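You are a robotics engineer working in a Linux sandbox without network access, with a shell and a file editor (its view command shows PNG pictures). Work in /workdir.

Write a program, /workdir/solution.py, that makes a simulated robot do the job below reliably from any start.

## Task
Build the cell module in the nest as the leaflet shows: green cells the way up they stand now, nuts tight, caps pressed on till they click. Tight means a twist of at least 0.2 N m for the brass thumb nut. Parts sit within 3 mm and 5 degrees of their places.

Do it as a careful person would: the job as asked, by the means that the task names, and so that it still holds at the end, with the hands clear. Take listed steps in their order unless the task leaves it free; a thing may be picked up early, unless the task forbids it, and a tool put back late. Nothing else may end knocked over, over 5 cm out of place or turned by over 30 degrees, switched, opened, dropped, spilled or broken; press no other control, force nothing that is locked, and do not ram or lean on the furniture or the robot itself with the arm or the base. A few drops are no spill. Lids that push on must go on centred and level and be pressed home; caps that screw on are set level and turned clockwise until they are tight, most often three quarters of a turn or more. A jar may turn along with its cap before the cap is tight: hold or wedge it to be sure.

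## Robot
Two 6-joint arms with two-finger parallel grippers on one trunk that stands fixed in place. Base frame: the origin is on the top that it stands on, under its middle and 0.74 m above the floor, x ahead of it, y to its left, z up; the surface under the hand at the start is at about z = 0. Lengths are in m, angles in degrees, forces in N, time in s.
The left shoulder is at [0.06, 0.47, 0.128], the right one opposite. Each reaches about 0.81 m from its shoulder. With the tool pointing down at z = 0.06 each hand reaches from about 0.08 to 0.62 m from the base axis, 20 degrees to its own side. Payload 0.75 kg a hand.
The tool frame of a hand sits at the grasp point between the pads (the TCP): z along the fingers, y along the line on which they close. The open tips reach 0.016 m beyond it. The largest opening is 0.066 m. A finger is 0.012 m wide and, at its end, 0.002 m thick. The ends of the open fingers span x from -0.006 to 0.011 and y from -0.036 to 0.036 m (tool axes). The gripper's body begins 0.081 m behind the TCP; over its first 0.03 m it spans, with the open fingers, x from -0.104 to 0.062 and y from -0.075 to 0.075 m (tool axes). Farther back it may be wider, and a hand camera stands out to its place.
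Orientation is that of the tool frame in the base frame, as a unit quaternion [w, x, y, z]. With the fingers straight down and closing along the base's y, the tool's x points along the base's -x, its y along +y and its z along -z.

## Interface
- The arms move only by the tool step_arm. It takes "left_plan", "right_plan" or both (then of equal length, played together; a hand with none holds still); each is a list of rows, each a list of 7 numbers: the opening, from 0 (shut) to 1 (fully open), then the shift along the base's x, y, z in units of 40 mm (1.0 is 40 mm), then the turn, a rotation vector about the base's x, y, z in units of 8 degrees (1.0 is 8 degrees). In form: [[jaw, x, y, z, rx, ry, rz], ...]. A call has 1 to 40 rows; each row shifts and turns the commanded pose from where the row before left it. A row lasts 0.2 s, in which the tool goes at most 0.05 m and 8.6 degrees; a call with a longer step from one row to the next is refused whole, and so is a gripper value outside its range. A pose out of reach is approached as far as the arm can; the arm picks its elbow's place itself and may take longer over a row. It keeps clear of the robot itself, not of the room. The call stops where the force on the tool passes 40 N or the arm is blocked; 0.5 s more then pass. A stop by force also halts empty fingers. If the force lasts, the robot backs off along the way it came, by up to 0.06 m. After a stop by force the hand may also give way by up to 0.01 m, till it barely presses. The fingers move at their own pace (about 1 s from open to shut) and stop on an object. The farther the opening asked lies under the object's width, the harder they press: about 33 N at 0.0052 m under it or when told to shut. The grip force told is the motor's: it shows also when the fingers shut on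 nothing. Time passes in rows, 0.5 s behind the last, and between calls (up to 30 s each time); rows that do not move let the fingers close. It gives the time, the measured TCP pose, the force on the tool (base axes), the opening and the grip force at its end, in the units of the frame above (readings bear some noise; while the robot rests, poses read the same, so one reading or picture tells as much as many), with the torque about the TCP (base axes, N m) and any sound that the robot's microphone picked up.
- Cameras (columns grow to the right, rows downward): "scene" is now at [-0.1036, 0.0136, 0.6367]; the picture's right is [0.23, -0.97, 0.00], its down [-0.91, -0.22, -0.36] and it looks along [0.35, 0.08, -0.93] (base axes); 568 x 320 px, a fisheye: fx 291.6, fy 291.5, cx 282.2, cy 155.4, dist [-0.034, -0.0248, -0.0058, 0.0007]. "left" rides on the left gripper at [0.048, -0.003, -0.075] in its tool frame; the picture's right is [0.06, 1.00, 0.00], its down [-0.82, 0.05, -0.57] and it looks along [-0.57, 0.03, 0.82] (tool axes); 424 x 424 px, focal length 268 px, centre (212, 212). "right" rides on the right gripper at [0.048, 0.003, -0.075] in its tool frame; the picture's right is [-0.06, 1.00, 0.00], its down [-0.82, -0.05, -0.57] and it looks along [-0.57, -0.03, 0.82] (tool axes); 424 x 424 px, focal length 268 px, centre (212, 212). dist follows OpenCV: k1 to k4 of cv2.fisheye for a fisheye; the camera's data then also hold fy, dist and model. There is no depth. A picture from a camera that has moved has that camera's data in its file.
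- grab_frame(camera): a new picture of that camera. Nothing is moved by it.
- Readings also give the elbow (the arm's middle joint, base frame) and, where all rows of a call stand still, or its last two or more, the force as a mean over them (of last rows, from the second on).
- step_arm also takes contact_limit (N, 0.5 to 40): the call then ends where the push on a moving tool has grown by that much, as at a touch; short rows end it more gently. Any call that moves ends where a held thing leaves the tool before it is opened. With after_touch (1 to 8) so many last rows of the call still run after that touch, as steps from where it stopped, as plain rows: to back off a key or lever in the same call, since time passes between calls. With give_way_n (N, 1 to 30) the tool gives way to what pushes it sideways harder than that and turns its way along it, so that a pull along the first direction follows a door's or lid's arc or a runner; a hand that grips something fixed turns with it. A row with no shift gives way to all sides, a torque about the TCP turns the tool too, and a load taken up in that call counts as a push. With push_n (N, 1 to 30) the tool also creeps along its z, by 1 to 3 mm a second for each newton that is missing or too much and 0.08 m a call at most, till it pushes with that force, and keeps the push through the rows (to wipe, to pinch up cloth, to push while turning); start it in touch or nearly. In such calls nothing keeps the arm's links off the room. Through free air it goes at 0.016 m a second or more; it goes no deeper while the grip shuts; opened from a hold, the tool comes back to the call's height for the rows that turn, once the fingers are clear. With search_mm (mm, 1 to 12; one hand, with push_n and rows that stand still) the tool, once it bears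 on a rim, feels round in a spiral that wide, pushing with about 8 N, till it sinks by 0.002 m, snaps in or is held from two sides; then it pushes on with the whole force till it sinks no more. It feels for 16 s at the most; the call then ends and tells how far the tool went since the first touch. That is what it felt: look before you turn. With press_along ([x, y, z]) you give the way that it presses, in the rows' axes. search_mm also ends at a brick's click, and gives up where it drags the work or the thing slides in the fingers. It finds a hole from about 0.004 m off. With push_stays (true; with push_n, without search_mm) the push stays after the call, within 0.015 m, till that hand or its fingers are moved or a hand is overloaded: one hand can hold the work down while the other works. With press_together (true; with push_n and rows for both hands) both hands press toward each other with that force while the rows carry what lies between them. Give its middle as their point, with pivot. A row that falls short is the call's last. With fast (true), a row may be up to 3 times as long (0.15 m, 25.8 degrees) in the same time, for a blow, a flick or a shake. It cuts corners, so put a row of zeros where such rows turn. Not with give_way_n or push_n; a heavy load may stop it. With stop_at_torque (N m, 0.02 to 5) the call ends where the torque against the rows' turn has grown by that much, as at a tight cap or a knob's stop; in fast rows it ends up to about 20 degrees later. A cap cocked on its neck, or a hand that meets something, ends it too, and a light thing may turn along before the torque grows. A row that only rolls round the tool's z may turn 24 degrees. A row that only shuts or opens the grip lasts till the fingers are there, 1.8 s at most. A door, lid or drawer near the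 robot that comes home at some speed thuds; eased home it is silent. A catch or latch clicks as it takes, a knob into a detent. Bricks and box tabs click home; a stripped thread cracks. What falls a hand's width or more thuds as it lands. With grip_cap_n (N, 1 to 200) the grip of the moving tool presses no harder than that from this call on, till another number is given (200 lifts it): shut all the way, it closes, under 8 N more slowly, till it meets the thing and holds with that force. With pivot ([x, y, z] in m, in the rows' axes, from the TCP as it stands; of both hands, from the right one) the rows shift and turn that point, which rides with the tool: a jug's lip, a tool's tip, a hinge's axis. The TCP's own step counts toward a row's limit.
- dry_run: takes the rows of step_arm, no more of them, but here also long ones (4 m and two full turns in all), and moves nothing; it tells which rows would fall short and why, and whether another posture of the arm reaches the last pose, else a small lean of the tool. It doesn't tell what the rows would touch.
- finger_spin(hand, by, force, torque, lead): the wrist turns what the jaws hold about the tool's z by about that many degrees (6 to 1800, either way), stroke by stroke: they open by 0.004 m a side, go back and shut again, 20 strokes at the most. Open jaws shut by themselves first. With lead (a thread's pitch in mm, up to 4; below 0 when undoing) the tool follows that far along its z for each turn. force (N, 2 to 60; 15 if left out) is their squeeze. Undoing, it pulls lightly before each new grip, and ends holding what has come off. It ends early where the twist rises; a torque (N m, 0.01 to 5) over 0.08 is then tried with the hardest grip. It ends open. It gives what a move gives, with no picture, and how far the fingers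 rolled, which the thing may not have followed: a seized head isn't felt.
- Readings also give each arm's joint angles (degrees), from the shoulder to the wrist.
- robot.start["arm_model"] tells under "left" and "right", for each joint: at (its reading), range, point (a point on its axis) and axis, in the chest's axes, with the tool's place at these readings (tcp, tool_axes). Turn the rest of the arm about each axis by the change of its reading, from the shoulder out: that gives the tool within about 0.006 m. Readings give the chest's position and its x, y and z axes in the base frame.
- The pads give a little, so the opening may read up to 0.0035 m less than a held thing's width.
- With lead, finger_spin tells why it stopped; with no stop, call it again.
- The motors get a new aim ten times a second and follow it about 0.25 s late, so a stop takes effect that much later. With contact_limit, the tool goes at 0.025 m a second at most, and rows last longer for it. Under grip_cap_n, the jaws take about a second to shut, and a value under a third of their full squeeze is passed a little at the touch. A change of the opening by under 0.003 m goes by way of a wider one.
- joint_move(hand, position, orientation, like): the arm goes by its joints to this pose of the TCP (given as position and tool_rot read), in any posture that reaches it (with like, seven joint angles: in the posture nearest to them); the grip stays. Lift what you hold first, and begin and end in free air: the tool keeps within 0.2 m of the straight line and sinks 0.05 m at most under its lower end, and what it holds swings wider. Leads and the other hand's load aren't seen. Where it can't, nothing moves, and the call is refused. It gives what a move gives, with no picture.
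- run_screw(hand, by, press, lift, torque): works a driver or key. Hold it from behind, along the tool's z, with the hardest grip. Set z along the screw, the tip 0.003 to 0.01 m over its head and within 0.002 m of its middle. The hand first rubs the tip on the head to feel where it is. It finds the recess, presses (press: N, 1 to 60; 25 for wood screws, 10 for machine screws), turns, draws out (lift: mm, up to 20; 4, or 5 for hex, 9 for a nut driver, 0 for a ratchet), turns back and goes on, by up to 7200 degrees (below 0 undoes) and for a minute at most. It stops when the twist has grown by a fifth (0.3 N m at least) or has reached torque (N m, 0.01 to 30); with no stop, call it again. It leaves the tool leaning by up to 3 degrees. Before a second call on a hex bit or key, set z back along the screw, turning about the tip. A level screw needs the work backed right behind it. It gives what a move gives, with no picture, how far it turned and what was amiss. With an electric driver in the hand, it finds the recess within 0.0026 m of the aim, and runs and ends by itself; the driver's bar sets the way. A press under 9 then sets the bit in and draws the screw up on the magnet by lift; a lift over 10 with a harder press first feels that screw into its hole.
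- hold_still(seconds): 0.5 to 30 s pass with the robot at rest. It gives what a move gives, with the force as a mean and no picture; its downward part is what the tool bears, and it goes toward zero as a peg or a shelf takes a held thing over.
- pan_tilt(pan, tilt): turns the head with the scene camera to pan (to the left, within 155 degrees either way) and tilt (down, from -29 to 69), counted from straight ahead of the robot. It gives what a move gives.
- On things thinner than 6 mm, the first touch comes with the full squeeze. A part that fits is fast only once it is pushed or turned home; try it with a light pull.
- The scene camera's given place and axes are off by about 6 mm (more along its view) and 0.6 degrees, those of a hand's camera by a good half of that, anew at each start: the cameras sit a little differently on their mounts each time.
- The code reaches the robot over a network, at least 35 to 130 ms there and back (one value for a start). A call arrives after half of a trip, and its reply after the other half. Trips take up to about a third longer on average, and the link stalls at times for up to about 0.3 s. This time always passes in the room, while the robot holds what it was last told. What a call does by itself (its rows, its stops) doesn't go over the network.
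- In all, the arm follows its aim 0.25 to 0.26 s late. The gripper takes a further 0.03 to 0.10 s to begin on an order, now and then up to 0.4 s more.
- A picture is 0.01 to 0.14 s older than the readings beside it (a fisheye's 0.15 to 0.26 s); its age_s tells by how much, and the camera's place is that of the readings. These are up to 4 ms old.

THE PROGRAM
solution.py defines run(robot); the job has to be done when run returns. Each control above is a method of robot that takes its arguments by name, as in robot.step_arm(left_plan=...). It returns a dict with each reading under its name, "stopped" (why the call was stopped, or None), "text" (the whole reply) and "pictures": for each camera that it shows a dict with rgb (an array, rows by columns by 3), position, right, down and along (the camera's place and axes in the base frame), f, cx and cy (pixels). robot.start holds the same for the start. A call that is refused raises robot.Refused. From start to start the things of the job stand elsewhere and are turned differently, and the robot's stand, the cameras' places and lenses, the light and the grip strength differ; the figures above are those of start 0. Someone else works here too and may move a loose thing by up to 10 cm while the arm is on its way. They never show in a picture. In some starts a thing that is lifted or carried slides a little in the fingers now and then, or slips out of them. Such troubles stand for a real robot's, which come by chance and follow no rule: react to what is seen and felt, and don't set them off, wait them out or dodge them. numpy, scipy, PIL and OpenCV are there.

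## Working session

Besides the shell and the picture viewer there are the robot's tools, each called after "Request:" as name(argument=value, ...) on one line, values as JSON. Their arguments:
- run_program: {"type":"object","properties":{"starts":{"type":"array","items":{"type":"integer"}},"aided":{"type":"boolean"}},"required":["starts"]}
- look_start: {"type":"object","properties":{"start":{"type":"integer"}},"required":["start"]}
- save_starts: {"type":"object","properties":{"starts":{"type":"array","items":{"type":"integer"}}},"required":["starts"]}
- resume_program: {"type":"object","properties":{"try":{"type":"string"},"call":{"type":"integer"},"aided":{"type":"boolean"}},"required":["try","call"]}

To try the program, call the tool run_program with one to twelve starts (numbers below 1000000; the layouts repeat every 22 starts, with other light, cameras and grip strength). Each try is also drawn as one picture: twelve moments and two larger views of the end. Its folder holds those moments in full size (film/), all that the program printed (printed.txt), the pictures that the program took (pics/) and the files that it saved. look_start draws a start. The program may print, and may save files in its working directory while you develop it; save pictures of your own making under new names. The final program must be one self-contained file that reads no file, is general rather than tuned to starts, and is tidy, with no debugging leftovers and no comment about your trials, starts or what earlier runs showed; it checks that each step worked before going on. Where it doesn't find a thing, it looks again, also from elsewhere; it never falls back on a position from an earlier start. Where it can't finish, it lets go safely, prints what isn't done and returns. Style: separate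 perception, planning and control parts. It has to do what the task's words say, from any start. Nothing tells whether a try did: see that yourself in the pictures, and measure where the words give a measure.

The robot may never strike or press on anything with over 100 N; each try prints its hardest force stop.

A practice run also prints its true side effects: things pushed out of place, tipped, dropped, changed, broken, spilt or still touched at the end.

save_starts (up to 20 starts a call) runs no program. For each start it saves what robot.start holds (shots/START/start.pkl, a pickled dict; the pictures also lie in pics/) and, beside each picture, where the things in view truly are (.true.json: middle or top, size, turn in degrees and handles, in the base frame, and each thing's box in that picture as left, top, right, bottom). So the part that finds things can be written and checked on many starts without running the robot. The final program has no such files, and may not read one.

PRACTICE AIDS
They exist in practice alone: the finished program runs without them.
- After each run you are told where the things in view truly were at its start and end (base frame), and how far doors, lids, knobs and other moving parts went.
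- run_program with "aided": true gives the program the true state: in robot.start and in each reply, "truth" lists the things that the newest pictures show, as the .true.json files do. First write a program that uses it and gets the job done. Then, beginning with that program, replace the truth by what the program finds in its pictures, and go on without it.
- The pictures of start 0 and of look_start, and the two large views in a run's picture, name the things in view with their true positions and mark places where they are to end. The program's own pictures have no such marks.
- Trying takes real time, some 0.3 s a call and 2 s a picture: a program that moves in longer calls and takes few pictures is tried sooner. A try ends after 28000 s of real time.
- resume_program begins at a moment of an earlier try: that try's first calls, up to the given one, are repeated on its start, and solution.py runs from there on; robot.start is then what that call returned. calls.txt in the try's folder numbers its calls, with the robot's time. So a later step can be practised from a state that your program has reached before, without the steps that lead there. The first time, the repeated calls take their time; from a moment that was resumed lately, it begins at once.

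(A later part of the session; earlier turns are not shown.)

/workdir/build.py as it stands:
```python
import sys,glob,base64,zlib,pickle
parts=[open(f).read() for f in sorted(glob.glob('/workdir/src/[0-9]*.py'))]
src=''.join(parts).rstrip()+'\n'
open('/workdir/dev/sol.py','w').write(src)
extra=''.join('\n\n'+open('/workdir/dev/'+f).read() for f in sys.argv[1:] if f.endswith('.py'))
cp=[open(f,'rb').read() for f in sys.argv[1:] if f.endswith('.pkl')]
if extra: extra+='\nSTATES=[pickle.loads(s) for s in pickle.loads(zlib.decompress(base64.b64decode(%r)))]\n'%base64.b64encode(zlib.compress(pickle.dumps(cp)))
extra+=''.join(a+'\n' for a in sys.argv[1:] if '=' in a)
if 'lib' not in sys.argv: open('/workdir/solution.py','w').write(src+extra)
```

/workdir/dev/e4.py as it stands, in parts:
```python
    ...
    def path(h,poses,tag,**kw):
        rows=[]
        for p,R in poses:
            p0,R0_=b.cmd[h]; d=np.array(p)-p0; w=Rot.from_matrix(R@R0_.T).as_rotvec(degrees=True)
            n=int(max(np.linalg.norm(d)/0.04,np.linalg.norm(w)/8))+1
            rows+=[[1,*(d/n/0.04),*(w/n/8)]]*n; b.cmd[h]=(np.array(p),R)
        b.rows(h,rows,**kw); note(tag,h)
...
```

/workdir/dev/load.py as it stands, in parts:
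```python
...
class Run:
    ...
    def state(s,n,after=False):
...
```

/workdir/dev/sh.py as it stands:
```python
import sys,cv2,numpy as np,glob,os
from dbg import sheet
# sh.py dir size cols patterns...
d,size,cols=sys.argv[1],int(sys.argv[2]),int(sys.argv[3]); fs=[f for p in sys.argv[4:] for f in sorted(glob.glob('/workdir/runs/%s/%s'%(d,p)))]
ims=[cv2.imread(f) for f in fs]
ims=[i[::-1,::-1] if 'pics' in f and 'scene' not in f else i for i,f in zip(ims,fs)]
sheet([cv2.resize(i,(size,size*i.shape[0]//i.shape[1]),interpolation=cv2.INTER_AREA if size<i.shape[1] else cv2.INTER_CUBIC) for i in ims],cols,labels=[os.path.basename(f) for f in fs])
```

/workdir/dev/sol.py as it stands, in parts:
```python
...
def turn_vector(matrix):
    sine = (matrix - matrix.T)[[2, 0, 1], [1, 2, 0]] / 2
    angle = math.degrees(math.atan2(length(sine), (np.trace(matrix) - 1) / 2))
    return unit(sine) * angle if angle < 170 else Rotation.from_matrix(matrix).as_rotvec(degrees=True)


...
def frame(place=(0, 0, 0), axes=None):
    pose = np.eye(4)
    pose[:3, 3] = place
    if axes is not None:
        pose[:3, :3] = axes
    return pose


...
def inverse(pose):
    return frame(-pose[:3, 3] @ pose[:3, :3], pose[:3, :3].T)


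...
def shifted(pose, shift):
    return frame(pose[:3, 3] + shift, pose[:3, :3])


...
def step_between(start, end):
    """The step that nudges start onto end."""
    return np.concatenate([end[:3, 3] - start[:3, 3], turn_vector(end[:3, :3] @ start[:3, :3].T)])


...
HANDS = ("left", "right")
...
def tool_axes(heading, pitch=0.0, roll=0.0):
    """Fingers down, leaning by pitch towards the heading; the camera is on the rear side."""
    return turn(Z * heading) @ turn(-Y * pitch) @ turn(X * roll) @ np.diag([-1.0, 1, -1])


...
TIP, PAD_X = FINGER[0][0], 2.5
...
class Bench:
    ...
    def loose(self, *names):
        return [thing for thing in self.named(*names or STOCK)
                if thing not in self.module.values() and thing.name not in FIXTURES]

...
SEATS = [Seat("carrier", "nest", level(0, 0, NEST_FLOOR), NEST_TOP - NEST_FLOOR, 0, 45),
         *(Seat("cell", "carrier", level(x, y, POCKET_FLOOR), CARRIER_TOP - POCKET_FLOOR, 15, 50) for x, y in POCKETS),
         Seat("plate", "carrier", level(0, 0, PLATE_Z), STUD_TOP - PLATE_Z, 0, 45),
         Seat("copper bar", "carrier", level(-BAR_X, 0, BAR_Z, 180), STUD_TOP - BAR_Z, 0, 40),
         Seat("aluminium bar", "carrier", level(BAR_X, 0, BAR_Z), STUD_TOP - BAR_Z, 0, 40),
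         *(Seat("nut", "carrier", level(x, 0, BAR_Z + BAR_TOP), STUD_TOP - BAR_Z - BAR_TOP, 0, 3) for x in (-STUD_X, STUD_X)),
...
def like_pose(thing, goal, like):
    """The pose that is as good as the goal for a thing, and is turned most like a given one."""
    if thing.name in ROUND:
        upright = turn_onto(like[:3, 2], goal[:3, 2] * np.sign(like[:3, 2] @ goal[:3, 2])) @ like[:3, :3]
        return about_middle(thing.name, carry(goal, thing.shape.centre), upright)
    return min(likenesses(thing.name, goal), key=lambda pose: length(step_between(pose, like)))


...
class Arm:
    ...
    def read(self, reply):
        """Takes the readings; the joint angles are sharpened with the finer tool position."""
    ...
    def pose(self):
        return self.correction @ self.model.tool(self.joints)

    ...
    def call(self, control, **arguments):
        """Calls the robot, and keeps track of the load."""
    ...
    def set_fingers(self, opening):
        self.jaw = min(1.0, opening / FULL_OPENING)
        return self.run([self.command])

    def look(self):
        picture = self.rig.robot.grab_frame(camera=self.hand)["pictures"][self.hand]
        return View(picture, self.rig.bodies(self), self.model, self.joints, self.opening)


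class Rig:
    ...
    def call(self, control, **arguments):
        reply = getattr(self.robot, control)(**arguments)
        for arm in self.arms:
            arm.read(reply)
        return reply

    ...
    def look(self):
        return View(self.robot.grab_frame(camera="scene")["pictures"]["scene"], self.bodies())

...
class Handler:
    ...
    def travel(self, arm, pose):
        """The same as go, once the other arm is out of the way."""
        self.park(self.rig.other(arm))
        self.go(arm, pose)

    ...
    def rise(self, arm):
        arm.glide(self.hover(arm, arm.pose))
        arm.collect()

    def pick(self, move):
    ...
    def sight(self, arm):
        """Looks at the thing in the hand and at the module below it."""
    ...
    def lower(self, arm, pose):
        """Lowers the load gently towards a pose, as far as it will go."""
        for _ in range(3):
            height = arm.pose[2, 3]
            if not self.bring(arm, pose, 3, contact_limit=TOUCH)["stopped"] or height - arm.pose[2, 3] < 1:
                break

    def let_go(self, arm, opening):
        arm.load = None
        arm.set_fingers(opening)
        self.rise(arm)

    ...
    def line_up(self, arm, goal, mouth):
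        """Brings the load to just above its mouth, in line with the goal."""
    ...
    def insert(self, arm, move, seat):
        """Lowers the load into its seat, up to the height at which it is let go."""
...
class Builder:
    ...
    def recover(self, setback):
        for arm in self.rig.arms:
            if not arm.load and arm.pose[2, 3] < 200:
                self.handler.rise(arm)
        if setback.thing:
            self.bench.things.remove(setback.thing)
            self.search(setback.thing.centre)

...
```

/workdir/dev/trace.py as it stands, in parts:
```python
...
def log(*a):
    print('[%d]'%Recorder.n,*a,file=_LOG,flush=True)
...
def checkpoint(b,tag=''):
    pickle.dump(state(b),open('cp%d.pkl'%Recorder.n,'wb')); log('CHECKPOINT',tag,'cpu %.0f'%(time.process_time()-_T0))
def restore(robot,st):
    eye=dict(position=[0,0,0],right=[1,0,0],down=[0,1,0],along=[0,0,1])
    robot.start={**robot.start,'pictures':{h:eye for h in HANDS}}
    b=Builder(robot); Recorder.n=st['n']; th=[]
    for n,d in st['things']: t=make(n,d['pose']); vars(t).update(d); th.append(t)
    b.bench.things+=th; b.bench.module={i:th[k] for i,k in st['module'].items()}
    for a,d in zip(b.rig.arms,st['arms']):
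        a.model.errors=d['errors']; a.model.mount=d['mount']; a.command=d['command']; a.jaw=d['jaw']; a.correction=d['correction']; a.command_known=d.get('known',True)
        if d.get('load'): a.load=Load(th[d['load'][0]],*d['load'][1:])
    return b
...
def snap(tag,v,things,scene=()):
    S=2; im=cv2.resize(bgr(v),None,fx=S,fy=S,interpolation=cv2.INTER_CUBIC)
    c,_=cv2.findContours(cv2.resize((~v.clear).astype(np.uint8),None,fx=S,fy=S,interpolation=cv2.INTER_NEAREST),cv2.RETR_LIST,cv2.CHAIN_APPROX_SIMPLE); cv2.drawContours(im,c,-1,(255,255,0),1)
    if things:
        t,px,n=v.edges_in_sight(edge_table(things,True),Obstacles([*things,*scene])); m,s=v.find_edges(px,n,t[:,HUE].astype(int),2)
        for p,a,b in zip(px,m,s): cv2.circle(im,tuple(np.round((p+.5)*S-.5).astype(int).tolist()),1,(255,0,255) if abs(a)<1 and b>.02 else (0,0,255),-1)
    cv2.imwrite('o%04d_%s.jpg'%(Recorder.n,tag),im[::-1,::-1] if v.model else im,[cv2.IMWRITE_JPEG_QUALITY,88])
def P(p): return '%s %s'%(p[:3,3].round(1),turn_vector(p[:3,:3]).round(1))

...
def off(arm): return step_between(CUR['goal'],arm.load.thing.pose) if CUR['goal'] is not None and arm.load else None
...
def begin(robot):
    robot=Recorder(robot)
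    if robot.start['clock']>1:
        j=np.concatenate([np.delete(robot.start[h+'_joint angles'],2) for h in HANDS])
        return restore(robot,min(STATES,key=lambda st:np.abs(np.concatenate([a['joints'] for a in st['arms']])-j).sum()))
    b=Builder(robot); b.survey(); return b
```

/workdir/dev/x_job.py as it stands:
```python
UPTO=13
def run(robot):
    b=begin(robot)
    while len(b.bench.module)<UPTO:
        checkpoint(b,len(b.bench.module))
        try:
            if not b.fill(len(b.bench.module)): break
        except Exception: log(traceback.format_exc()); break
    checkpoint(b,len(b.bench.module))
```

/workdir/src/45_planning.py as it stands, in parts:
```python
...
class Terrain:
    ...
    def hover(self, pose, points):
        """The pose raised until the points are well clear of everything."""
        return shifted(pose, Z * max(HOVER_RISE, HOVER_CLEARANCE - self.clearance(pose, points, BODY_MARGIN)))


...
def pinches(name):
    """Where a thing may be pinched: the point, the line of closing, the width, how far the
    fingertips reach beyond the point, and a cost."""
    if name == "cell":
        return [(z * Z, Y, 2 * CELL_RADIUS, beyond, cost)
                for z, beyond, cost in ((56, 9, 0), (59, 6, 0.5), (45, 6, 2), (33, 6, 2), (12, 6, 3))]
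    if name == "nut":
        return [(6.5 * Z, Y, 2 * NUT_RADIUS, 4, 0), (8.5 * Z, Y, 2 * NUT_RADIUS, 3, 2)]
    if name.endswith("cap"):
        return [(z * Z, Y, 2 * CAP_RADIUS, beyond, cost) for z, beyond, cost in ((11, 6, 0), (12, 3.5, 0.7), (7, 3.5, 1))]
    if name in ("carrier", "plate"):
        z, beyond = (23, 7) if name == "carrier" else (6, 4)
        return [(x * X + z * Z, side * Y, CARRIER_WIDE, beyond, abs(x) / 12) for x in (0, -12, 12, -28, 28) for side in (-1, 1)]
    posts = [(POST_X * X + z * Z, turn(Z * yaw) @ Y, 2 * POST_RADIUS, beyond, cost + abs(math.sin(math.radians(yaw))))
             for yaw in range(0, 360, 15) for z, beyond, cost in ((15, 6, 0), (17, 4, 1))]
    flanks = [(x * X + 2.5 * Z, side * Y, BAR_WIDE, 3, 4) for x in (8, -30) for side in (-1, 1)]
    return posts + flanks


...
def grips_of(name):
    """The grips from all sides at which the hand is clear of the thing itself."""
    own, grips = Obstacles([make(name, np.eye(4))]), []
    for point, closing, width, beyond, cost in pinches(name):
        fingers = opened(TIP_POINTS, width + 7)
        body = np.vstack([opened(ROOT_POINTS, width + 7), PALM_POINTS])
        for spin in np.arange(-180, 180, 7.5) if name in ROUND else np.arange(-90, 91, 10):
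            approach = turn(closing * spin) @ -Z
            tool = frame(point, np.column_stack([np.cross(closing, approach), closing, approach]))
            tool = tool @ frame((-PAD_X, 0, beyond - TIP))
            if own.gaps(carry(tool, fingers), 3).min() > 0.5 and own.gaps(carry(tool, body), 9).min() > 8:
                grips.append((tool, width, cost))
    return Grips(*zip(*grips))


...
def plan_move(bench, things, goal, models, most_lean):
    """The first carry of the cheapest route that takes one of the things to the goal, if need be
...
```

Request:
resume_program(try="017_start8", call=325)

```text
start 8: the program ran to its end; ended at 775 s after 160 calls; force stops 0; side effects: cm cell12 on the floor; picture: runs/018_start8/film.png
truly, at the start (base frame, m): black cell carrier middle [0.155, -0.309, 0.042], turned 160.0 degrees; green battery cell middle [0.453, 0.195, 0.033], turned -46.0 degrees; green battery cell middle [0.187, 0.146, 0.033], turned -180.0 degrees; green battery cell middle [0.499, 0.288, 0.033], turned -142.0 degrees; green battery cell middle [0.269, 0.146, 0.033], turned -158.0 degrees; green battery cell middle [0.118, 0.238, 0.033], turned -127.0 degrees; green battery cell middle [0.19, 0.233, 0.033], turned -43.0 degrees; green battery cell middle [0.182, -0.012, 0.033], turned 14.0 degrees; green battery cell middle [0.211, 0.387, 0.033], turned 166.0 degrees; green battery cell middle [0.199, 0.278, 0.033], turned 32.0 degrees; green battery cell middle [0.454, 0.155, 0.033], turned -99.0 degrees; green battery cell middle [0.333, 0.407, 0.033], turned -3.0 degrees; green battery cell middle [0.188, 0.336, 0.033], turned -31.0 degrees; black top plate middle [0.388, -0.364, 0.009], turned -92.0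 degrees; aluminium busbar middle [0.283, -0.179, 0.011], turned 115.0 degrees; copper busbar middle [0.41, 0.001, 0.023], turned -174.0 degrees
truly, at the end (base frame, m): black cell carrier middle [0.275, -0.001, 0.054], turned -90.0 degrees; green battery cell middle [0.192, -0.046, 0.015], turned -101.0 degrees; green battery cell middle [0.288, 0.005, 0.049], turned -161.0 degrees; green battery cell middle [0.263, 0.016, 0.049], turned 172.0 degrees; green battery cell middle [0.263, 0.06, 0.049], turned 95.0 degrees; green battery cell middle [0.288, 0.027, 0.049], turned -110.0 degrees; green battery cell middle [0.287, -0.017, 0.049], turned -58.0 degrees; green battery cell middle [0.287, 0.049, 0.049], turned 29.0 degrees; green battery cell middle [0.263, -0.05, 0.049], turned 107.0 degrees; green battery cell middle [0.287, -0.061, 0.049], turned 5.0 degrees; green battery cell middle [0.263, -0.006, 0.049], turned -116.0 degrees; green battery cell middle [0.263, 0.038, 0.049], turned -49.0 degrees; green battery cell middle [-0.713, -0.394, -0.731], turned -76.0 degrees; black top plate middle [0.275, 0.0, 0.08], turned -90.0 degrees; aluminium busbar middle [0.283, -0.179, 0.011], turned 115.0 degrees; copper busbar middle [0.41, 0.005, 0.02], turned 179.0 degrees
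```

```bash
cd /workdir; d=$(ls -d runs/018*); echo $d; cut -c1-190 $d/log.txt
```

```text
runs/018_start8
[325] CHECKPOINT 13 cpu 0
[325] PLAN plate right cost 0.02 final [ 388.5 -364.5    0. ] [  0.    0.  -91.4] lean 0 0 grip [-2.5  0.  18. ] [180.   0.   0.] open 66 66
[328]   confirm plate True 0.78 [-0.38 -0.57 -0.   -0.   -0.   -0.05]
[334] SETBACK the fingers missed the plate
[344]   found plate 0.87 [ 376.6 -365.2   -0.3] [ 0.5  0.7 88.9]
[344]   missing []
[344] PLAN plate right cost 0.03 final [ 376.6 -365.2   -0.3] [ -0.7   0.5 -91.1] lean 1 0 grip [-2.5  0.  18. ] [180.   0.   0.] open 66 66
[346]   confirm plate True 0.73 [-0.32 -0.29  0.31  0.09 -0.78  0.05]
[354]   sight 0.88 moved [-1.23  0.43  0.73 -0.32 -0.15 -0.22] slack [-0.47  0.01  0.53] off [-3.75  2.28 77.3   0.13  0.57  0.37]
[355]     bring [-0.28  1.78 42.8  -0.4   0.16  0.11] [ 9.3 20.4  2.8]
[356]   sight 0.81 moved [-0.04 -0.03 -0.03  0.02 -0.01  0.03] slack [-0.65  0.01  0.75] off [-0.33  1.9  43.1  -0.34  0.09  0.04]
[357]     bring [ 1.76  1.82 37.38 -0.05 -0.02  0.19] [10.5 20.8  2. ]
[358]     bring [ 1.66  0.94 36.75  0.01 -0.06  0.01] [10.9 21.3  2.2]
[359]     bring [ 0.78  1.68 36.54  0.23 -0.15 -0.04] [ 9.8 21.5  2. ]
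[360]   >> step_arm stopped in row 8 (right hand): the force on the tool changed by as much as 
[360]     bring [ 0.26  2.82 30.15  0.62 -0.23  0.11] [-4.  -8.2 -3.7]
[361]   >> step_arm stopped in row 6 (right hand): the force on the tool changed by as much as 
[361]     bring [-0.07  2.81 29.61  0.37 -0.1   0.26] [-2.2 -7.2 -2.3]
[362]   sight 0.78 moved [ 1.99 -0.   -0.46 -0.06  9.63 -0.19] slack [-0.21  0.02  0.07] off [ 0.46  0.67 29.31 -9.33 -0.09  0.29]
[365]     bring [ 0.87 -0.83 36.46 -0.53  0.22 -0.02] [ 7.3 16.7  0.2]
[366]   sight 0.87 moved [-0.75  0.02  0.24 -0.16  0.24 -0.06] slack [-0.49  0.01  0.39] off [ 0.36  0.03 36.71 -0.71  0.43  0.17]
[367]     bring [ 0.47 -0.49 32.31 -0.27  0.11  0.06] [ 9.8 17.4  1. ]
[368]     bring [-0.    1.63  0.64  0.03  0.03  0.25] [ 1.4  3.5 10.5]
[369]   sight 0.85 moved [-0.01  0.04 -0.15  0.01  0.15  0.08] slack [-0.35  0.02  0.99] off [-0.03  1.61  1.4  -0.1   0.1   0.19]
[371] CHECKPOINT 14 cpu 7
[371] PLAN copper bar left cost 1.51 final [408.1  -4.5  12.5] [  -3.7  -38.6 -168.3] lean 16 10 grip [-11.9   4.1  24.4] [ 104.6 -136.3    9.2] open 24 24
[374]   confirm copper bar True 0.86 [-0.4  -0.01 -0.43 -0.22  0.54 -0.36]
[380] SETBACK the fingers missed the copper bar
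[390]   found copper bar 0.86 [406.8  -2.9  12.7] [  -3.   -39.1 -170.5]
[390]   missing []
[390] PLAN copper bar left cost 1.51 final [406.8  -2.9  12.7] [  -3.   -39.1 -170.5] lean 16 10 grip [-13.    4.2  24.4] [ 122.  -122.    10.7] open 24 24
[393]   confirm copper bar True 0.86 [-0.47 -0.18 -1.38  0.55  0.45 -0.24]
[399] SETBACK the fingers missed the copper bar
[409]   found copper bar 0.88 [407.2  -2.7  12.1] [  -3.   -38.9 -170.8]
[409]   missing []
[409] PLAN copper bar left cost 1.50 final [407.2  -2.7  12.1] [  -3.   -38.9 -170.8] lean 16 10 grip [-13.    4.2  24.4] [ 122.  -122.    10.7] open 24 24
[412]   confirm copper bar True 0.86 [-0.24 -0.34 -0.84  0.52  0.42 -0.46]
[418] SETBACK the fingers missed the copper bar
[428]   found copper bar 0.86 [406.4  -2.6  11.9] [  -2.6  -40.1 -171.4]
[428]   missing []
[428] PLAN copper bar left cost 1.47 final [406.4  -2.6  11.9] [  -2.6  -40.1 -171.4] lean 16 10 grip [-13.    4.2  24.4] [ 122.  -122.    10.7] open 24 24
[431]   confirm copper bar True 0.84 [-0.15 -0.4  -0.92  0.59  0.42 -0.29]
[437] SETBACK the fingers missed the copper bar
[447]   found copper bar 0.85 [406.3  -2.3  11.7] [  -2.4  -39.9 -171.7]
[447]   missing []
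[447] PLAN copper bar left cost 1.45 final [406.3  -2.3  11.7] [  -2.4  -39.9 -171.7] lean 16 10 grip [-13.    4.2  24.4] [ 122.  -122.    10.7] open 24 24
[450]   confirm copper bar True 0.85 [ 0.17 -0.35 -0.95  0.55  0.55 -0.64]
[456] SETBACK the fingers missed the copper bar
[466]   found copper bar 0.86 [406.   -2.   11.5] [  -2.3  -40.6 -172.2]
[466]   missing []
[466] PLAN copper bar left cost 1.45 final [406.   -2.   11.5] [  -2.3  -40.6 -172.2] lean 17 10 grip [-13.    4.2  24.4] [ 122.  -122.    10.7] open 24 24
[469]   confirm copper bar True 0.82 [-0.2  -0.22 -0.82  0.67  0.25 -0.33]
[475] SETBACK the fingers missed the copper bar
[485]   found copper bar 0.86 [407.4   0.4  10.7] [  1.5  41.7 174.2]
[485]   missing []
[485] CHECKPOINT 14 cpu 40
```

View /workdir/runs/018_start8/film.png

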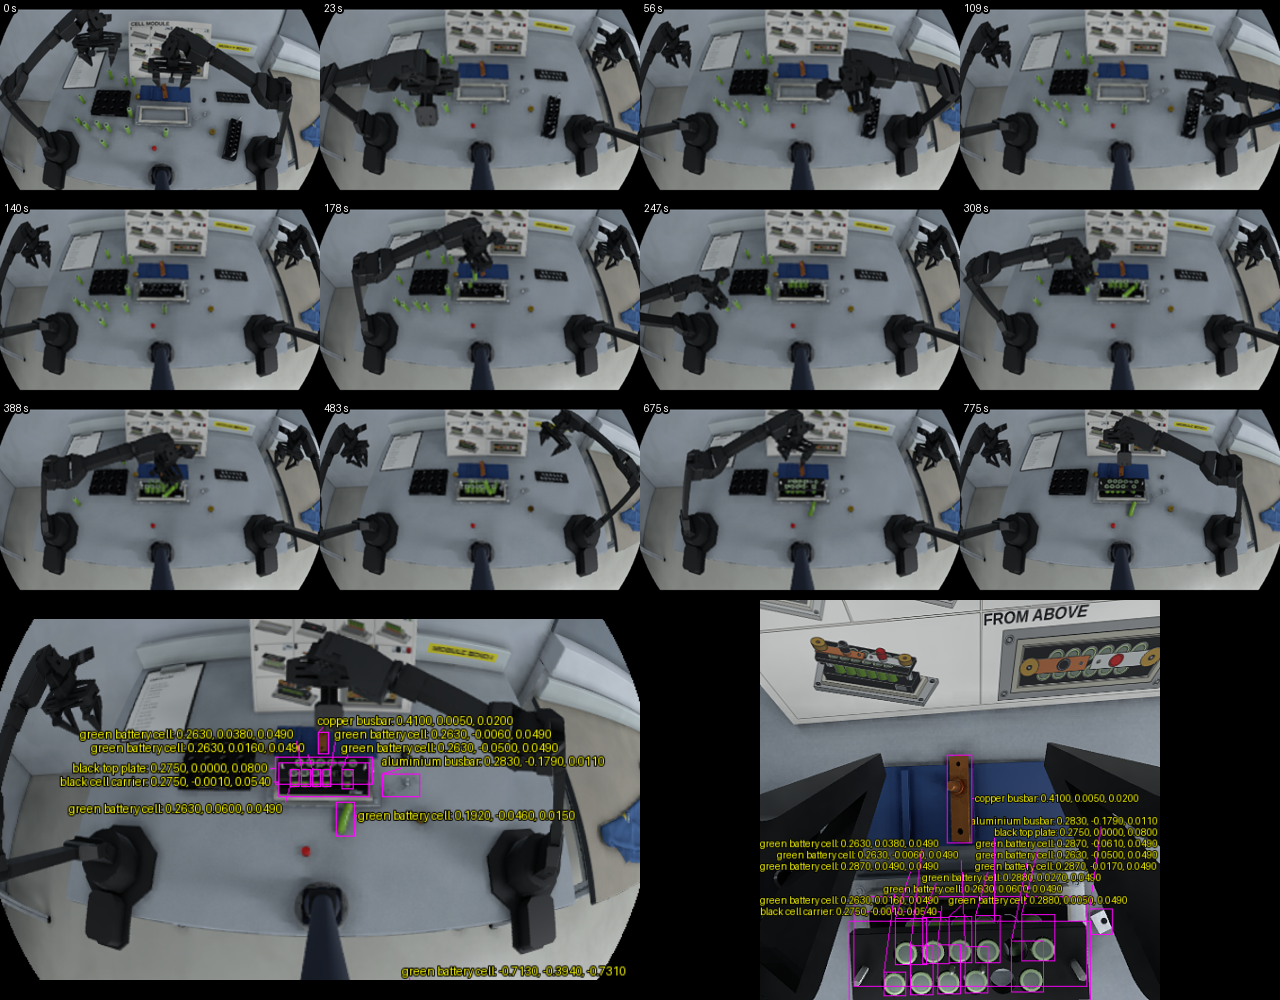

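```bash
cd /workdir/dev && python sh.py 018_start8 520 3 'o0328*' 'o035*' 'o036*' && python - <<'E'
from load import *
r=Run('018_start8')
for i,(n,k,rep) in enumerate(r.rec):
    if n=='step_arm':
        h='left' if 'left_plan' in k else 'right'
        if k[h+'_plan'][0][0]==0 and len(k[h+'_plan'])==1: print(i+r.base,h,rep[h+'_width'],rep[h+'_grip_force'],rep[h+'_wrist_force'],rep[h+'_position'])
E
```

```text
333 right 0.0 25.5 [-4.3, -0.2, 1.7] [0.387, -0.3655, 0.0263]
351 right 0.0571 32.2 [4.1, 2.4, 2.8] [0.3768, -0.3661, 0.0252]
379 left 0.0147 33.2 [7.2, -8.0, 7.8] [0.422, 0.0016, 0.0401]
398 left 0.0145 33.2 [-3.2, 3.4, 4.4] [0.4227, 0.0051, 0.0388]
417 left 0.0148 32.5 [-2.4, 3.2, 5.4] [0.4219, 0.0039, 0.0397]
436 left 0.0144 33.2 [-0.9, -0.3, 2.8] [0.4221, 0.0038, 0.0386]
455 left 0.0146 33.0 [14.0, -15.0, -0.3] [0.4218, 0.0017, 0.04]
474 left 0.015 33.4 [6.3, -7.0, 6.6] [0.4229, 0.0028, 0.0401]
```

View /workdir/tmp/m.png

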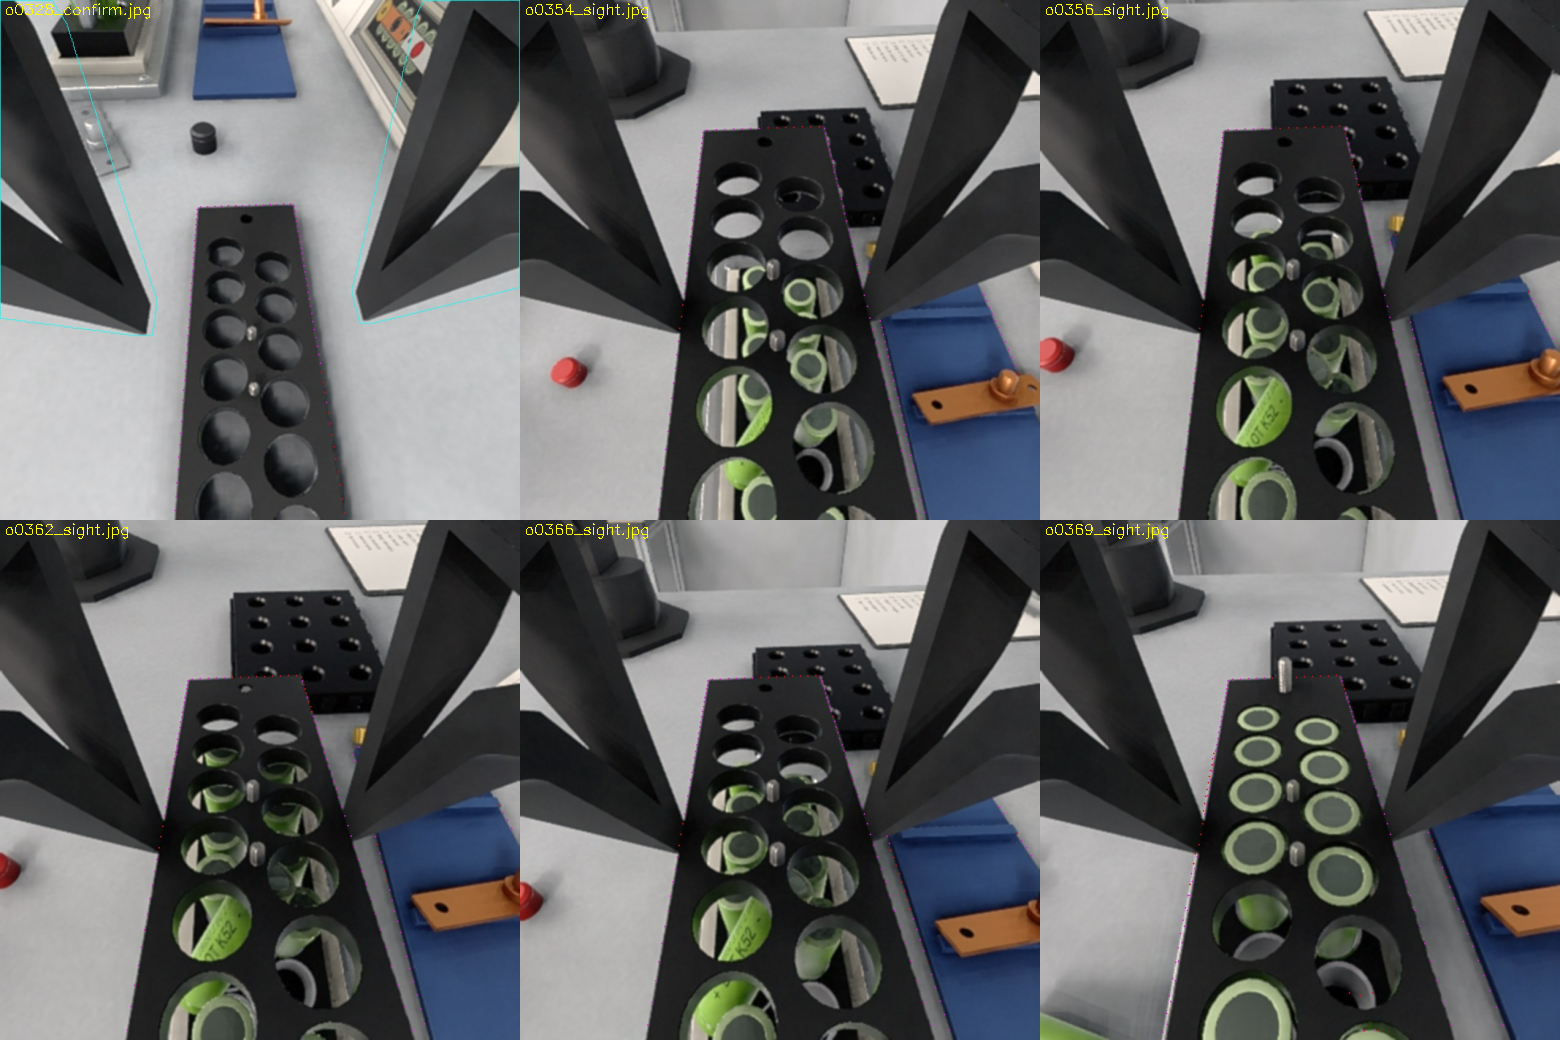

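```bash
cd /workdir/dev && python - <<'E'
from load import *
r=Run('018_start8'); b=r.state(325)
for n in list(range(327,335))+list(range(345,353))+list(range(373,381)):
    name,k,rep=r.rec[n-r.base]
    if name!='step_arm': continue
    h='left' if 'left_plan' in k else 'right'; a=b.rig.arms[HANDS.index(h)]; a.read(rep)
    print(n,h,len(k[h+'_plan']),a.pose[:3,3],turn_vector(a.pose[:3,:3]@tool_axes(0).T),a.opening,a.force,a.joints)
E
python sh.py 018_start8 520 3 'o034*' 'o0374*'
```

```text
327 right 15 [ 389.43 -362.36   74.23] [-0.16 -0.83 88.73] 65.9 [2.4 0.3 3.9] [ 18.04   5.77 113.27  -0.79  62.73 -71.78]
329 right 2 [ 388.64 -362.34   70.95] [-0.1  -0.52 88.69] 65.9 [ 1.8 -0.3  3.8] [ 18.13   6.11 113.53  -0.89  62.41 -71.6 ]
330 right 3 [ 388.36 -361.76   50.42] [-0.18 -0.47 88.79] 65.9 [ 1.2 -0.3  4.1] [ 18.28   8.18 115.29  -0.98  58.59 -71.51]
331 right 3 [ 388.96 -362.71   31.32] [-0.32 -0.54 88.3 ] 65.9 [2.2 1.  3.8] [ 18.15  10.31 116.71  -1.09  54.93 -71.08]
332 right 2 [ 388.81 -362.84   27.02] [-0.19 -0.23 88.74] 65.9 [1.5 1.4 4. ] [ 18.15  10.95 116.79  -1.11  54.51 -71.5 ]
333 right 1 [ 387.19 -362.97   25.35] [ 0.07 -0.04 88.97] 0.0 [-4.3 -0.2  1.7] [ 18.14  11.05 117.05  -0.94  54.42 -71.85]
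334 right 1 [ 388.3  -364.03   25.54] [ 0.05 -0.22 89.1 ] 66.0 [2.4 0.7 4.4] [ 17.89  11.05 117.    -0.87  54.31 -72.27]
345 right 31 [ 377.17 -362.89   68.97] [ 0.61  0.7  89.28] 65.9 [6.4 2.2 1.5] [ 18.59   5.21 115.19  -0.78  62.93 -71.79]
347 right 2 [ 377.21 -363.76   67.01] [ 0.28  0.54 89.06] 65.9 [5.  0.9 1.9] [ 18.57   5.21 115.61  -1.01  62.24 -71.47]
348 right 2 [ 376.87 -363.03   51.17] [-0.23 -0.37 88.8 ] 65.9 [0.3 1.3 3.8] [ 18.73   6.31 117.71  -1.08  58.1  -71.  ]
349 right 3 [ 376.77 -361.4    31.37] [-0.05 -0.42 89.6 ] 65.9 [0.9 0.5 4.8] [ 18.9    8.68 119.06  -0.87  54.41 -71.76]
350 right 2 [ 377.3  -362.72   24.94] [-0.21 -0.53 89.21] 65.9 [0.9 0.3 3.4] [ 18.71   9.4  119.58  -0.98  53.02 -71.5 ]
351 right 1 [ 377.   -363.29   24.35] [-0.23 -0.36 88.78] 57.1 [4.1 2.4 2.8] [ 18.69   9.47 119.62  -1.09  53.04 -71.02]
352 right 4 [ 375.67 -363.78   75.98] [ 0.06  0.2  89.12] 57.1 [ 0.7  0.5 -7. ] [ 18.67   3.88 115.38  -1.06  63.44 -71.4 ]
373 left 21 [416.18  10.    76.82] [-11.11 -13.14 -96.85] 33.8 [-12.5  12.8  -1.9] [ 47.7   40.16  58.65  14.53  67.99 -51.89]
375 left 2 [420.11   5.52  76.56] [-11.75 -13.4  -96.92] 23.900000000000002 [-14.6  15.3  -2.3] [ 47.5   41.54  56.3   15.13  68.8  -52.19]
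376 left 2 [421.85   4.25  58.88] [-11.95 -13.37 -96.78] 23.900000000000002 [ 1.9 -2.4  4.3] [ 47.4   42.86  57.31  15.51  66.55 -52.71]
377 left 2 [420.38   4.03  38.03] [-12.03 -13.38 -96.71] 23.900000000000002 [ 2.5 -2.6  4.2] [ 47.52  43.78  59.69  15.85  63.29 -53.28]
378 left 2 [420.04   3.59  34.41] [-12.05 -13.43 -96.73] 23.900000000000002 [ 2.5 -2.8  5.3] [ 47.57  43.99  60.01  15.92  62.71 -53.39]
379 left 1 [419.94   3.46  32.52] [-12.33 -13.71 -96.95] 14.7 [ 7.2 -8.   7.8] [ 47.49  43.97  60.49  16.3   62.1  -53.96]
380 left 1 [419.93   3.51  32.37] [-12.31 -13.68 -96.9 ] 24.0 [ 2.9 -2.7  4.7] [ 47.49  43.98  60.49  16.28  62.09 -53.9 ]
```

View /workdir/tmp/m.png

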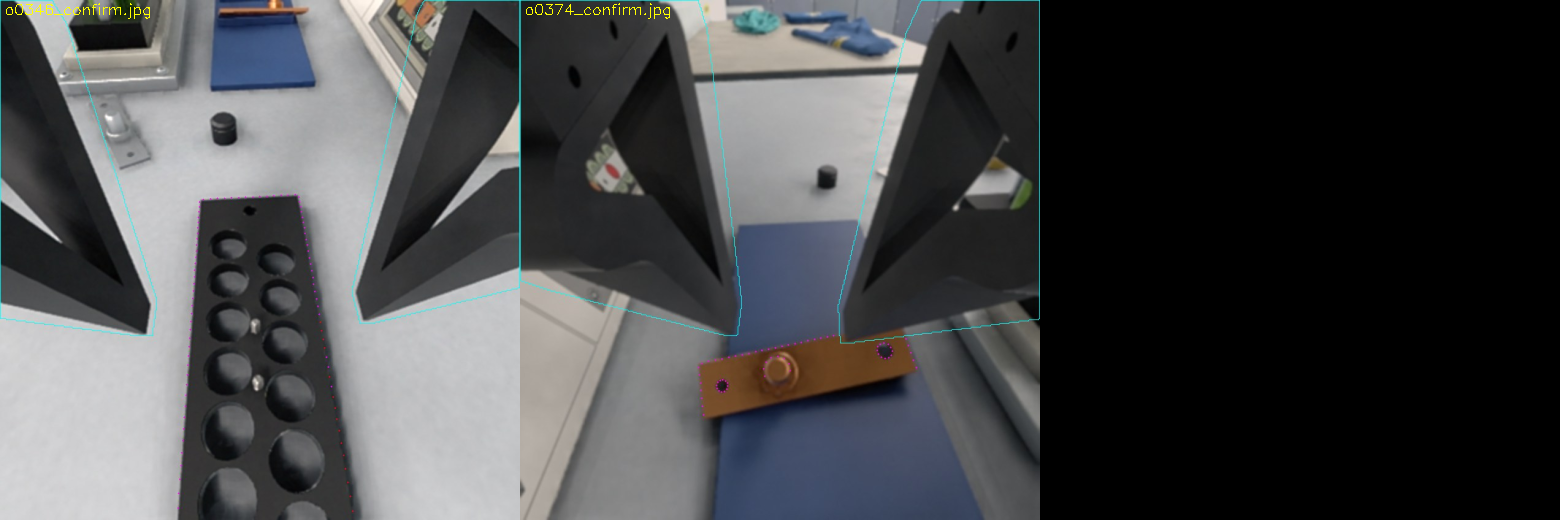

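```bash
cd /workdir && python - <<'E'
s=open('src/45_planning.py').read()
s=s.replace("for z, beyond, cost in ((15, 6, 0), (17, 4, 1))]","for z, beyond, cost in ((16.5, 5, 0), (17.5, 3.5, 1))]")
open('src/45_planning.py','w').write(s)
s=open('dev/trace.py').read()
s=s.replace("a.command_known=d.get('known',True)","a.command_known=False")
open('dev/trace.py','w').write(s)
E
python build.py trace.py x_job.py runs/017_start1/cp363.pkl runs/017_start3/cp371.pkl runs/017_start8/cp325.pkl runs/017_start9/cp385.pkl UPTO=16
```

```text
(no output)
```

Request:
resume_program(try="017_start8", call=325)

```text
start 8: the program ran to its end; ended at 618 s after 89 calls; force stops 0; side effects: cm cell12 on the floor; picture: runs/019_start8/film.png
truly, at the start (base frame, m): black cell carrier middle [0.155, -0.309, 0.042], turned 160.0 degrees; green battery cell middle [0.453, 0.195, 0.033], turned -46.0 degrees; green battery cell middle [0.187, 0.146, 0.033], turned -180.0 degrees; green battery cell middle [0.499, 0.288, 0.033], turned -142.0 degrees; green battery cell middle [0.269, 0.146, 0.033], turned -158.0 degrees; green battery cell middle [0.118, 0.238, 0.033], turned -127.0 degrees; green battery cell middle [0.19, 0.233, 0.033], turned -43.0 degrees; green battery cell middle [0.182, -0.012, 0.033], turned 14.0 degrees; green battery cell middle [0.211, 0.387, 0.033], turned 166.0 degrees; green battery cell middle [0.199, 0.278, 0.033], turned 32.0 degrees; green battery cell middle [0.454, 0.155, 0.033], turned -99.0 degrees; green battery cell middle [0.333, 0.407, 0.033], turned -3.0 degrees; green battery cell middle [0.188, 0.336, 0.033], turned -31.0 degrees; black top plate middle [0.388, -0.364, 0.009], turned -92.0 degrees; aluminium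 busbar middle [0.283, -0.179, 0.011], turned 115.0 degrees; copper busbar middle [0.41, 0.001, 0.023], turned -174.0 degrees
truly, at the end (base frame, m): black cell carrier middle [0.275, 0.0, 0.054], turned -90.0 degrees; green battery cell middle [0.191, -0.028, 0.015], turned -121.0 degrees; green battery cell middle [0.288, 0.005, 0.049], turned -162.0 degrees; green battery cell middle [0.263, 0.016, 0.049], turned 172.0 degrees; green battery cell middle [0.263, 0.06, 0.049], turned 95.0 degrees; green battery cell middle [0.288, 0.027, 0.049], turned -110.0 degrees; green battery cell middle [0.287, -0.017, 0.049], turned -58.0 degrees; green battery cell middle [0.287, 0.049, 0.049], turned 29.0 degrees; green battery cell middle [0.263, -0.05, 0.049], turned 107.0 degrees; green battery cell middle [0.287, -0.061, 0.049], turned 5.0 degrees; green battery cell middle [0.263, -0.006, 0.049], turned -117.0 degrees; green battery cell middle [0.263, 0.038, 0.049], turned -49.0 degrees; green battery cell middle [-0.713, -0.394, -0.731], turned -76.0 degrees; black top plate middle [0.275, 0.0, 0.08], turned -90.0 degrees; aluminium busbar middle [0.275, -0.049, 0.092], turned -90.0 degrees; copper busbar middle [0.276, 0.049, 0.092], turned 89.0 degrees
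```

```bash
cd /workdir; d=$(ls -d runs/019*); echo $d; cut -c1-190 $d/log.txt
```

```text
runs/019_start8
[325] CHECKPOINT 13 cpu 0
[325] PLAN plate right cost 0.02 final [ 388.5 -364.5    0. ] [  0.    0.  -91.4] lean 0 0 grip [-2.5  0.  18. ] [180.   0.   0.] open 66 66
[330]   confirm plate False 0.17 [ 1.   -0.31 -0.   -0.   -0.    0.98]
[330] SETBACK the plate is not where it was
[340]   found plate 0.92 [ 407.4 -418.8   -0.2] [ 0.2  0.1 87.6]
[340]   missing []
[340] PLAN plate right cost 0.03 final [ 407.4 -418.8   -0.2] [ -0.1   0.2 -92.4] lean 0 0 grip [-2.5  0.  18. ] [180.   0.   0.] open 66 66
[342]   confirm plate True 0.77 [-0.23 -0.12  0.21 -0.05 -0.19 -0.01]
[350]   sight 0.84 moved [-1.34  0.45  0.9  -0.35  0.06 -0.21] slack [-0.56  0.01  0.65] off [-2.61 -0.23 69.7  -0.43  0.34  0.2 ]
[351]     bring [ 0.08 -0.95 37.69 -0.42  0.13  0.1 ] [ 8.8 19.3  1.1]
[352]   sight 0.80 moved [ 0.05 -0.05 -0.09  0.03 -0.02  0.03] slack [-0.43  0.01  0.39] off [ 0.23 -1.01 37.54 -0.39  0.14 -0.01]
[353]     bring [ 0.77 -0.28 32.91 -0.06  0.03 -0.04] [ 9.3 20.2  1.3]
[354]     bring [ 0.66 -0.42 32.92  0.25 -0.11 -0.04] [ 9.1 19.8  2.4]
[355]     bring [-0.8   0.35  0.61  0.01 -0.13 -0.15] [2.8 5.  9.7]
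[356]   sight 0.79 moved [ 0.22  0.04  0.04  0.07 -0.11  0.05] slack [-1.08 -0.12  1.9 ] off [-1.82  0.02  2.1   0.16 -0.14  0.05]
[358] CHECKPOINT 14 cpu 5
[358] PLAN copper bar left cost 1.51 final [408.1  -4.5  12.5] [  -3.7  -38.6 -168.3] lean 16 10 grip [-11.9   4.2  26.9] [ 104.6 -136.3    9.2] open 24 24
[361]   confirm copper bar True 0.86 [-0.47 -0.15 -0.32 -0.48  0.44 -0.3 ]
[367] SETBACK the fingers missed the copper bar
[377]   found copper bar 0.88 [408.4  -2.3  11.7] [  -2.   -44.  -172.3]
[377]   missing []
[377] PLAN copper bar left cost 1.48 final [408.4  -2.3  11.7] [  -2.   -44.  -172.3] lean 19 10 grip [-13.    4.4  26.9] [ 122.  -122.    10.7] open 24 24
[380]   confirm copper bar True 0.85 [-0.19 -0.32 -0.61  0.33  0.5  -0.27]
[388]   sight 0.77 moved [ 0.48  0.27  0.28 -0.36  0.35  2.22] slack [-0.19  0.06  1.13] off [-1.86 -0.83 59.87  0.11 -0.19 -2.31]
[389]     bring [-0.36  0.12 30.58 -0.02 -0.04  0.05] [ 0.8 -3.1  3.6]
[390]   sight 0.85 moved [-0.11 -0.13 -0.05 -0.26 -1.23  0.28] slack [-0.43 -0.23  0.71] off [-0.62  0.16 30.18 -0.19  1.12 -0.23]
[391]     bring [ 0.03 -0.27 23.23 -0.16  0.32  0.01] [ 1.7 -2.   4.8]
[392]     bring [-0.25 -0.64  0.08 -0.21  0.01 -0.3 ] [ 2.6 -4.6  9.3]
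[393]   sight 0.88 moved [-0.11 -0.24 -0.15  0.04 -1.32  0.14] slack [-0.64 -0.35  1.06] off [-0.43 -0.64  0.51 -0.29  1.24 -0.56]
[395] CHECKPOINT 15 cpu 15
[395] PLAN aluminium bar right cost 0.13 final [ 282.6 -181.2   -0. ] [ -0.    0.  115.5] lean 0 0 grip [-15.5   0.   27.5] [180.  -0.   0.] open 24 24
[398]   confirm aluminium bar True 0.40 [ 0.01 -0.47  0.    0.    0.    0.08]
[406]   sight 0.82 moved [ 0.35  0.41 -0.4  -0.09  0.75  0.28] slack [-0.22  0.06  0.82] off [ 0.05 -1.87 62.2  -0.81 -0.05 -0.61]
[407]     bring [-0.15 -0.17 29.16 -0.27 -0.05  0.04] [0.6 2.2 5.1]
[408]   sight 0.88 moved [-0.01 -0.01 -0.05  0.13  0.07  0.03] slack [-0.19  0.18  1.27] off [-0.33 -0.04 29.67 -0.32 -0.05 -0.04]
[409]     bring [-0.66  0.52 24.82 -0.11 -0.05 -0.05] [4.6 9.1 2.7]
[410]     bring [-0.12 -0.25 21.64 -0.12 -0.05 -0.05] [4.4 8.6 3.3]
[411]     bring [0.28 0.82 2.18 0.38 0.23 0.07] [ 1.8  5.7 14.6]
[412]   sight 0.75 moved [0.39 0.05 0.11 0.09 0.23 0.07] slack [0.06 0.16 1.4 ] off [0.49 0.36 2.21 0.15 0.13 0.09]
[414] CHECKPOINT 16 cpu 19
```

```bash
cd /workdir && python - <<'E'
s=open('src/45_planning.py').read()
s=s.replace("tool = tool @ frame((-PAD_X, 0, beyond - TIP))","tool = tool @ frame((0 if name == \"nut\" else -PAD_X, 0, beyond - TIP))")
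open('src/45_planning.py','w').write(s)
E
cat > dev/x_nut.py <<'E'
def nut(b,k):
    seat=SEATS[k]; h=b.handler
    move=plan_move(b.bench,b.bench.loose(seat.name),seat.goal(b.bench),b.rig.models,seat.most_lean)
    arm=h.pick(move); thing=move.thing
    goal=lambda: like_pose(thing,seat.goal(b.bench),move.end)
    h.travel(arm,h.hover(arm,shifted(goal(),Z*seat.mouth)@inverse(arm.load.in_hand))); h.sight(arm)
    h.line_up(arm,goal,seat.mouth)
    log('inhand',P(arm.load.in_hand))
    if seat.name=='nut':
        h.lower(arm,shifted(goal(),Z*(seat.mouth-4))); h.sight(arm)
        load=arm.load; arm.load=None
        for i in range(5):
            r=arm.call('finger_spin',hand=arm.hand,by=1800,force=15,torque=0.3,lead=1.0); log('spin',step_between(goal(),arm.pose@load.in_hand),arm.opening,arm.force,arm.joints,r['clock'],r['stopped'])
            snap('spin',arm.look(),[])
            if 'twist' in r['text'] or r['stopped']: break
        arm.command,arm.command_known,arm.jaw=arm.joints,False,arm.opening/66
        h.rise(arm)
    else:
        h.lower(arm,shifted(goal(),Z*(-2))); h.sight(arm)
        for n in (8,15,25):
            r=arm.run([arm.command]*6,push_n=n,press_along=[0,0,-1]); log('push',n,off(arm),arm.force); h.sight(arm)
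        h.let_go(arm,move.release)
    thing.pose=goal(); b.bench.module[k]=thing
    arm.set_fingers(66); snap('after',arm.look(),[thing],b.bench.things)
def run(robot):
    b=begin(robot)
    for k in range(len(b.bench.module),20):
        checkpoint(b,k)
        for i in range(3):
            try: nut(b,k); break
            except Setback as e: b.recover(e)
    checkpoint(b,k)
E
python build.py trace.py x_nut.py runs/019_start8/cp414.pkl; python - <<'E'
import sys; sys.path.insert(0,'/workdir/dev')
from load import *
r=Run('019_start8'); print([ (i+r.base,x[2].get('left_width')) for i,x in enumerate(r.rec)][39:44])
E
tail -2 runs/019_start8/calls.txt
```

```text
[(364, 0.0235), (365, 0.0235), (366, 0.0148), (367, 0.0238), (368, 0.0238)]
413 616.9 s step_arm
414 618.3 s step_arm
```

Request:
resume_program(try="019_start8", call=414)

```text
start 8: the program ran to its end; ended at 941 s after 106 calls; force stops 0; side effects: cm cell12 on the floor; picture: runs/020_start8/film.png
truly, at the start (base frame, m): black cell carrier middle [0.155, -0.309, 0.042], turned 160.0 degrees; green battery cell middle [0.453, 0.195, 0.033], turned -46.0 degrees; green battery cell middle [0.187, 0.146, 0.033], turned -180.0 degrees; green battery cell middle [0.499, 0.288, 0.033], turned -142.0 degrees; green battery cell middle [0.269, 0.146, 0.033], turned -158.0 degrees; green battery cell middle [0.118, 0.238, 0.033], turned -127.0 degrees; green battery cell middle [0.19, 0.233, 0.033], turned -43.0 degrees; green battery cell middle [0.182, -0.012, 0.033], turned 14.0 degrees; green battery cell middle [0.211, 0.387, 0.033], turned 166.0 degrees; green battery cell middle [0.199, 0.278, 0.033], turned 32.0 degrees; green battery cell middle [0.454, 0.155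, 0.033], turned -99.0 degrees; green battery cell middle [0.333, 0.407, 0.033], turned -3.0 degrees; green battery cell middle [0.188, 0.336, 0.033], turned -31.0 degrees; black top plate middle [0.388, -0.364, 0.009], turned -92.0 degrees; aluminium busbar middle [0.283, -0.179, 0.011], turned 115.0 degrees; copper busbar middle [0.41, 0.001, 0.023], turned -174.0 degrees
truly, at the end (base frame, m): black cell carrier middle [0.276, 0.0, 0.054], turned -90.0 degrees; green battery cell middle [0.138, -0.135, 0.009], turned -119.0 degrees; green battery cell middle [0.288, 0.006, 0.049], turned -161.0 degrees; green battery cell middle [0.263, 0.017, 0.049], turned 172.0 degrees; green battery cell middle [0.263, 0.061, 0.049], turned 95.0 degrees; green battery cell middle [0.287, 0.028, 0.049], turned -110.0 degrees; green battery cell middle [0.287, -0.016, 0.049], turned -58.0 degrees; green battery cell middle [0.287, 0.05, 0.049], turned 29.0 degrees; green battery cell middle [0.263, -0.049, 0.049], turned 107.0 degrees; green battery cell middle [0.288, -0.06, 0.049], turned 11.0 degrees; green battery cell middle [0.264, -0.005, 0.049], turned -117.0 degrees; green battery cell middle [0.263, 0.039, 0.049], turned -49.0 degrees; green battery cell middle [-0.713, -0.394, -0.731], turned -76.0 degrees; black top plate middle [0.275, 0.001, 0.08], turned -90.0 degrees; aluminium busbar middle [0.275, -0.049, 0.092], turned -89.0 degrees; copper busbar middle [0.276, 0.049, 0.092], turned 90.0 degrees
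```

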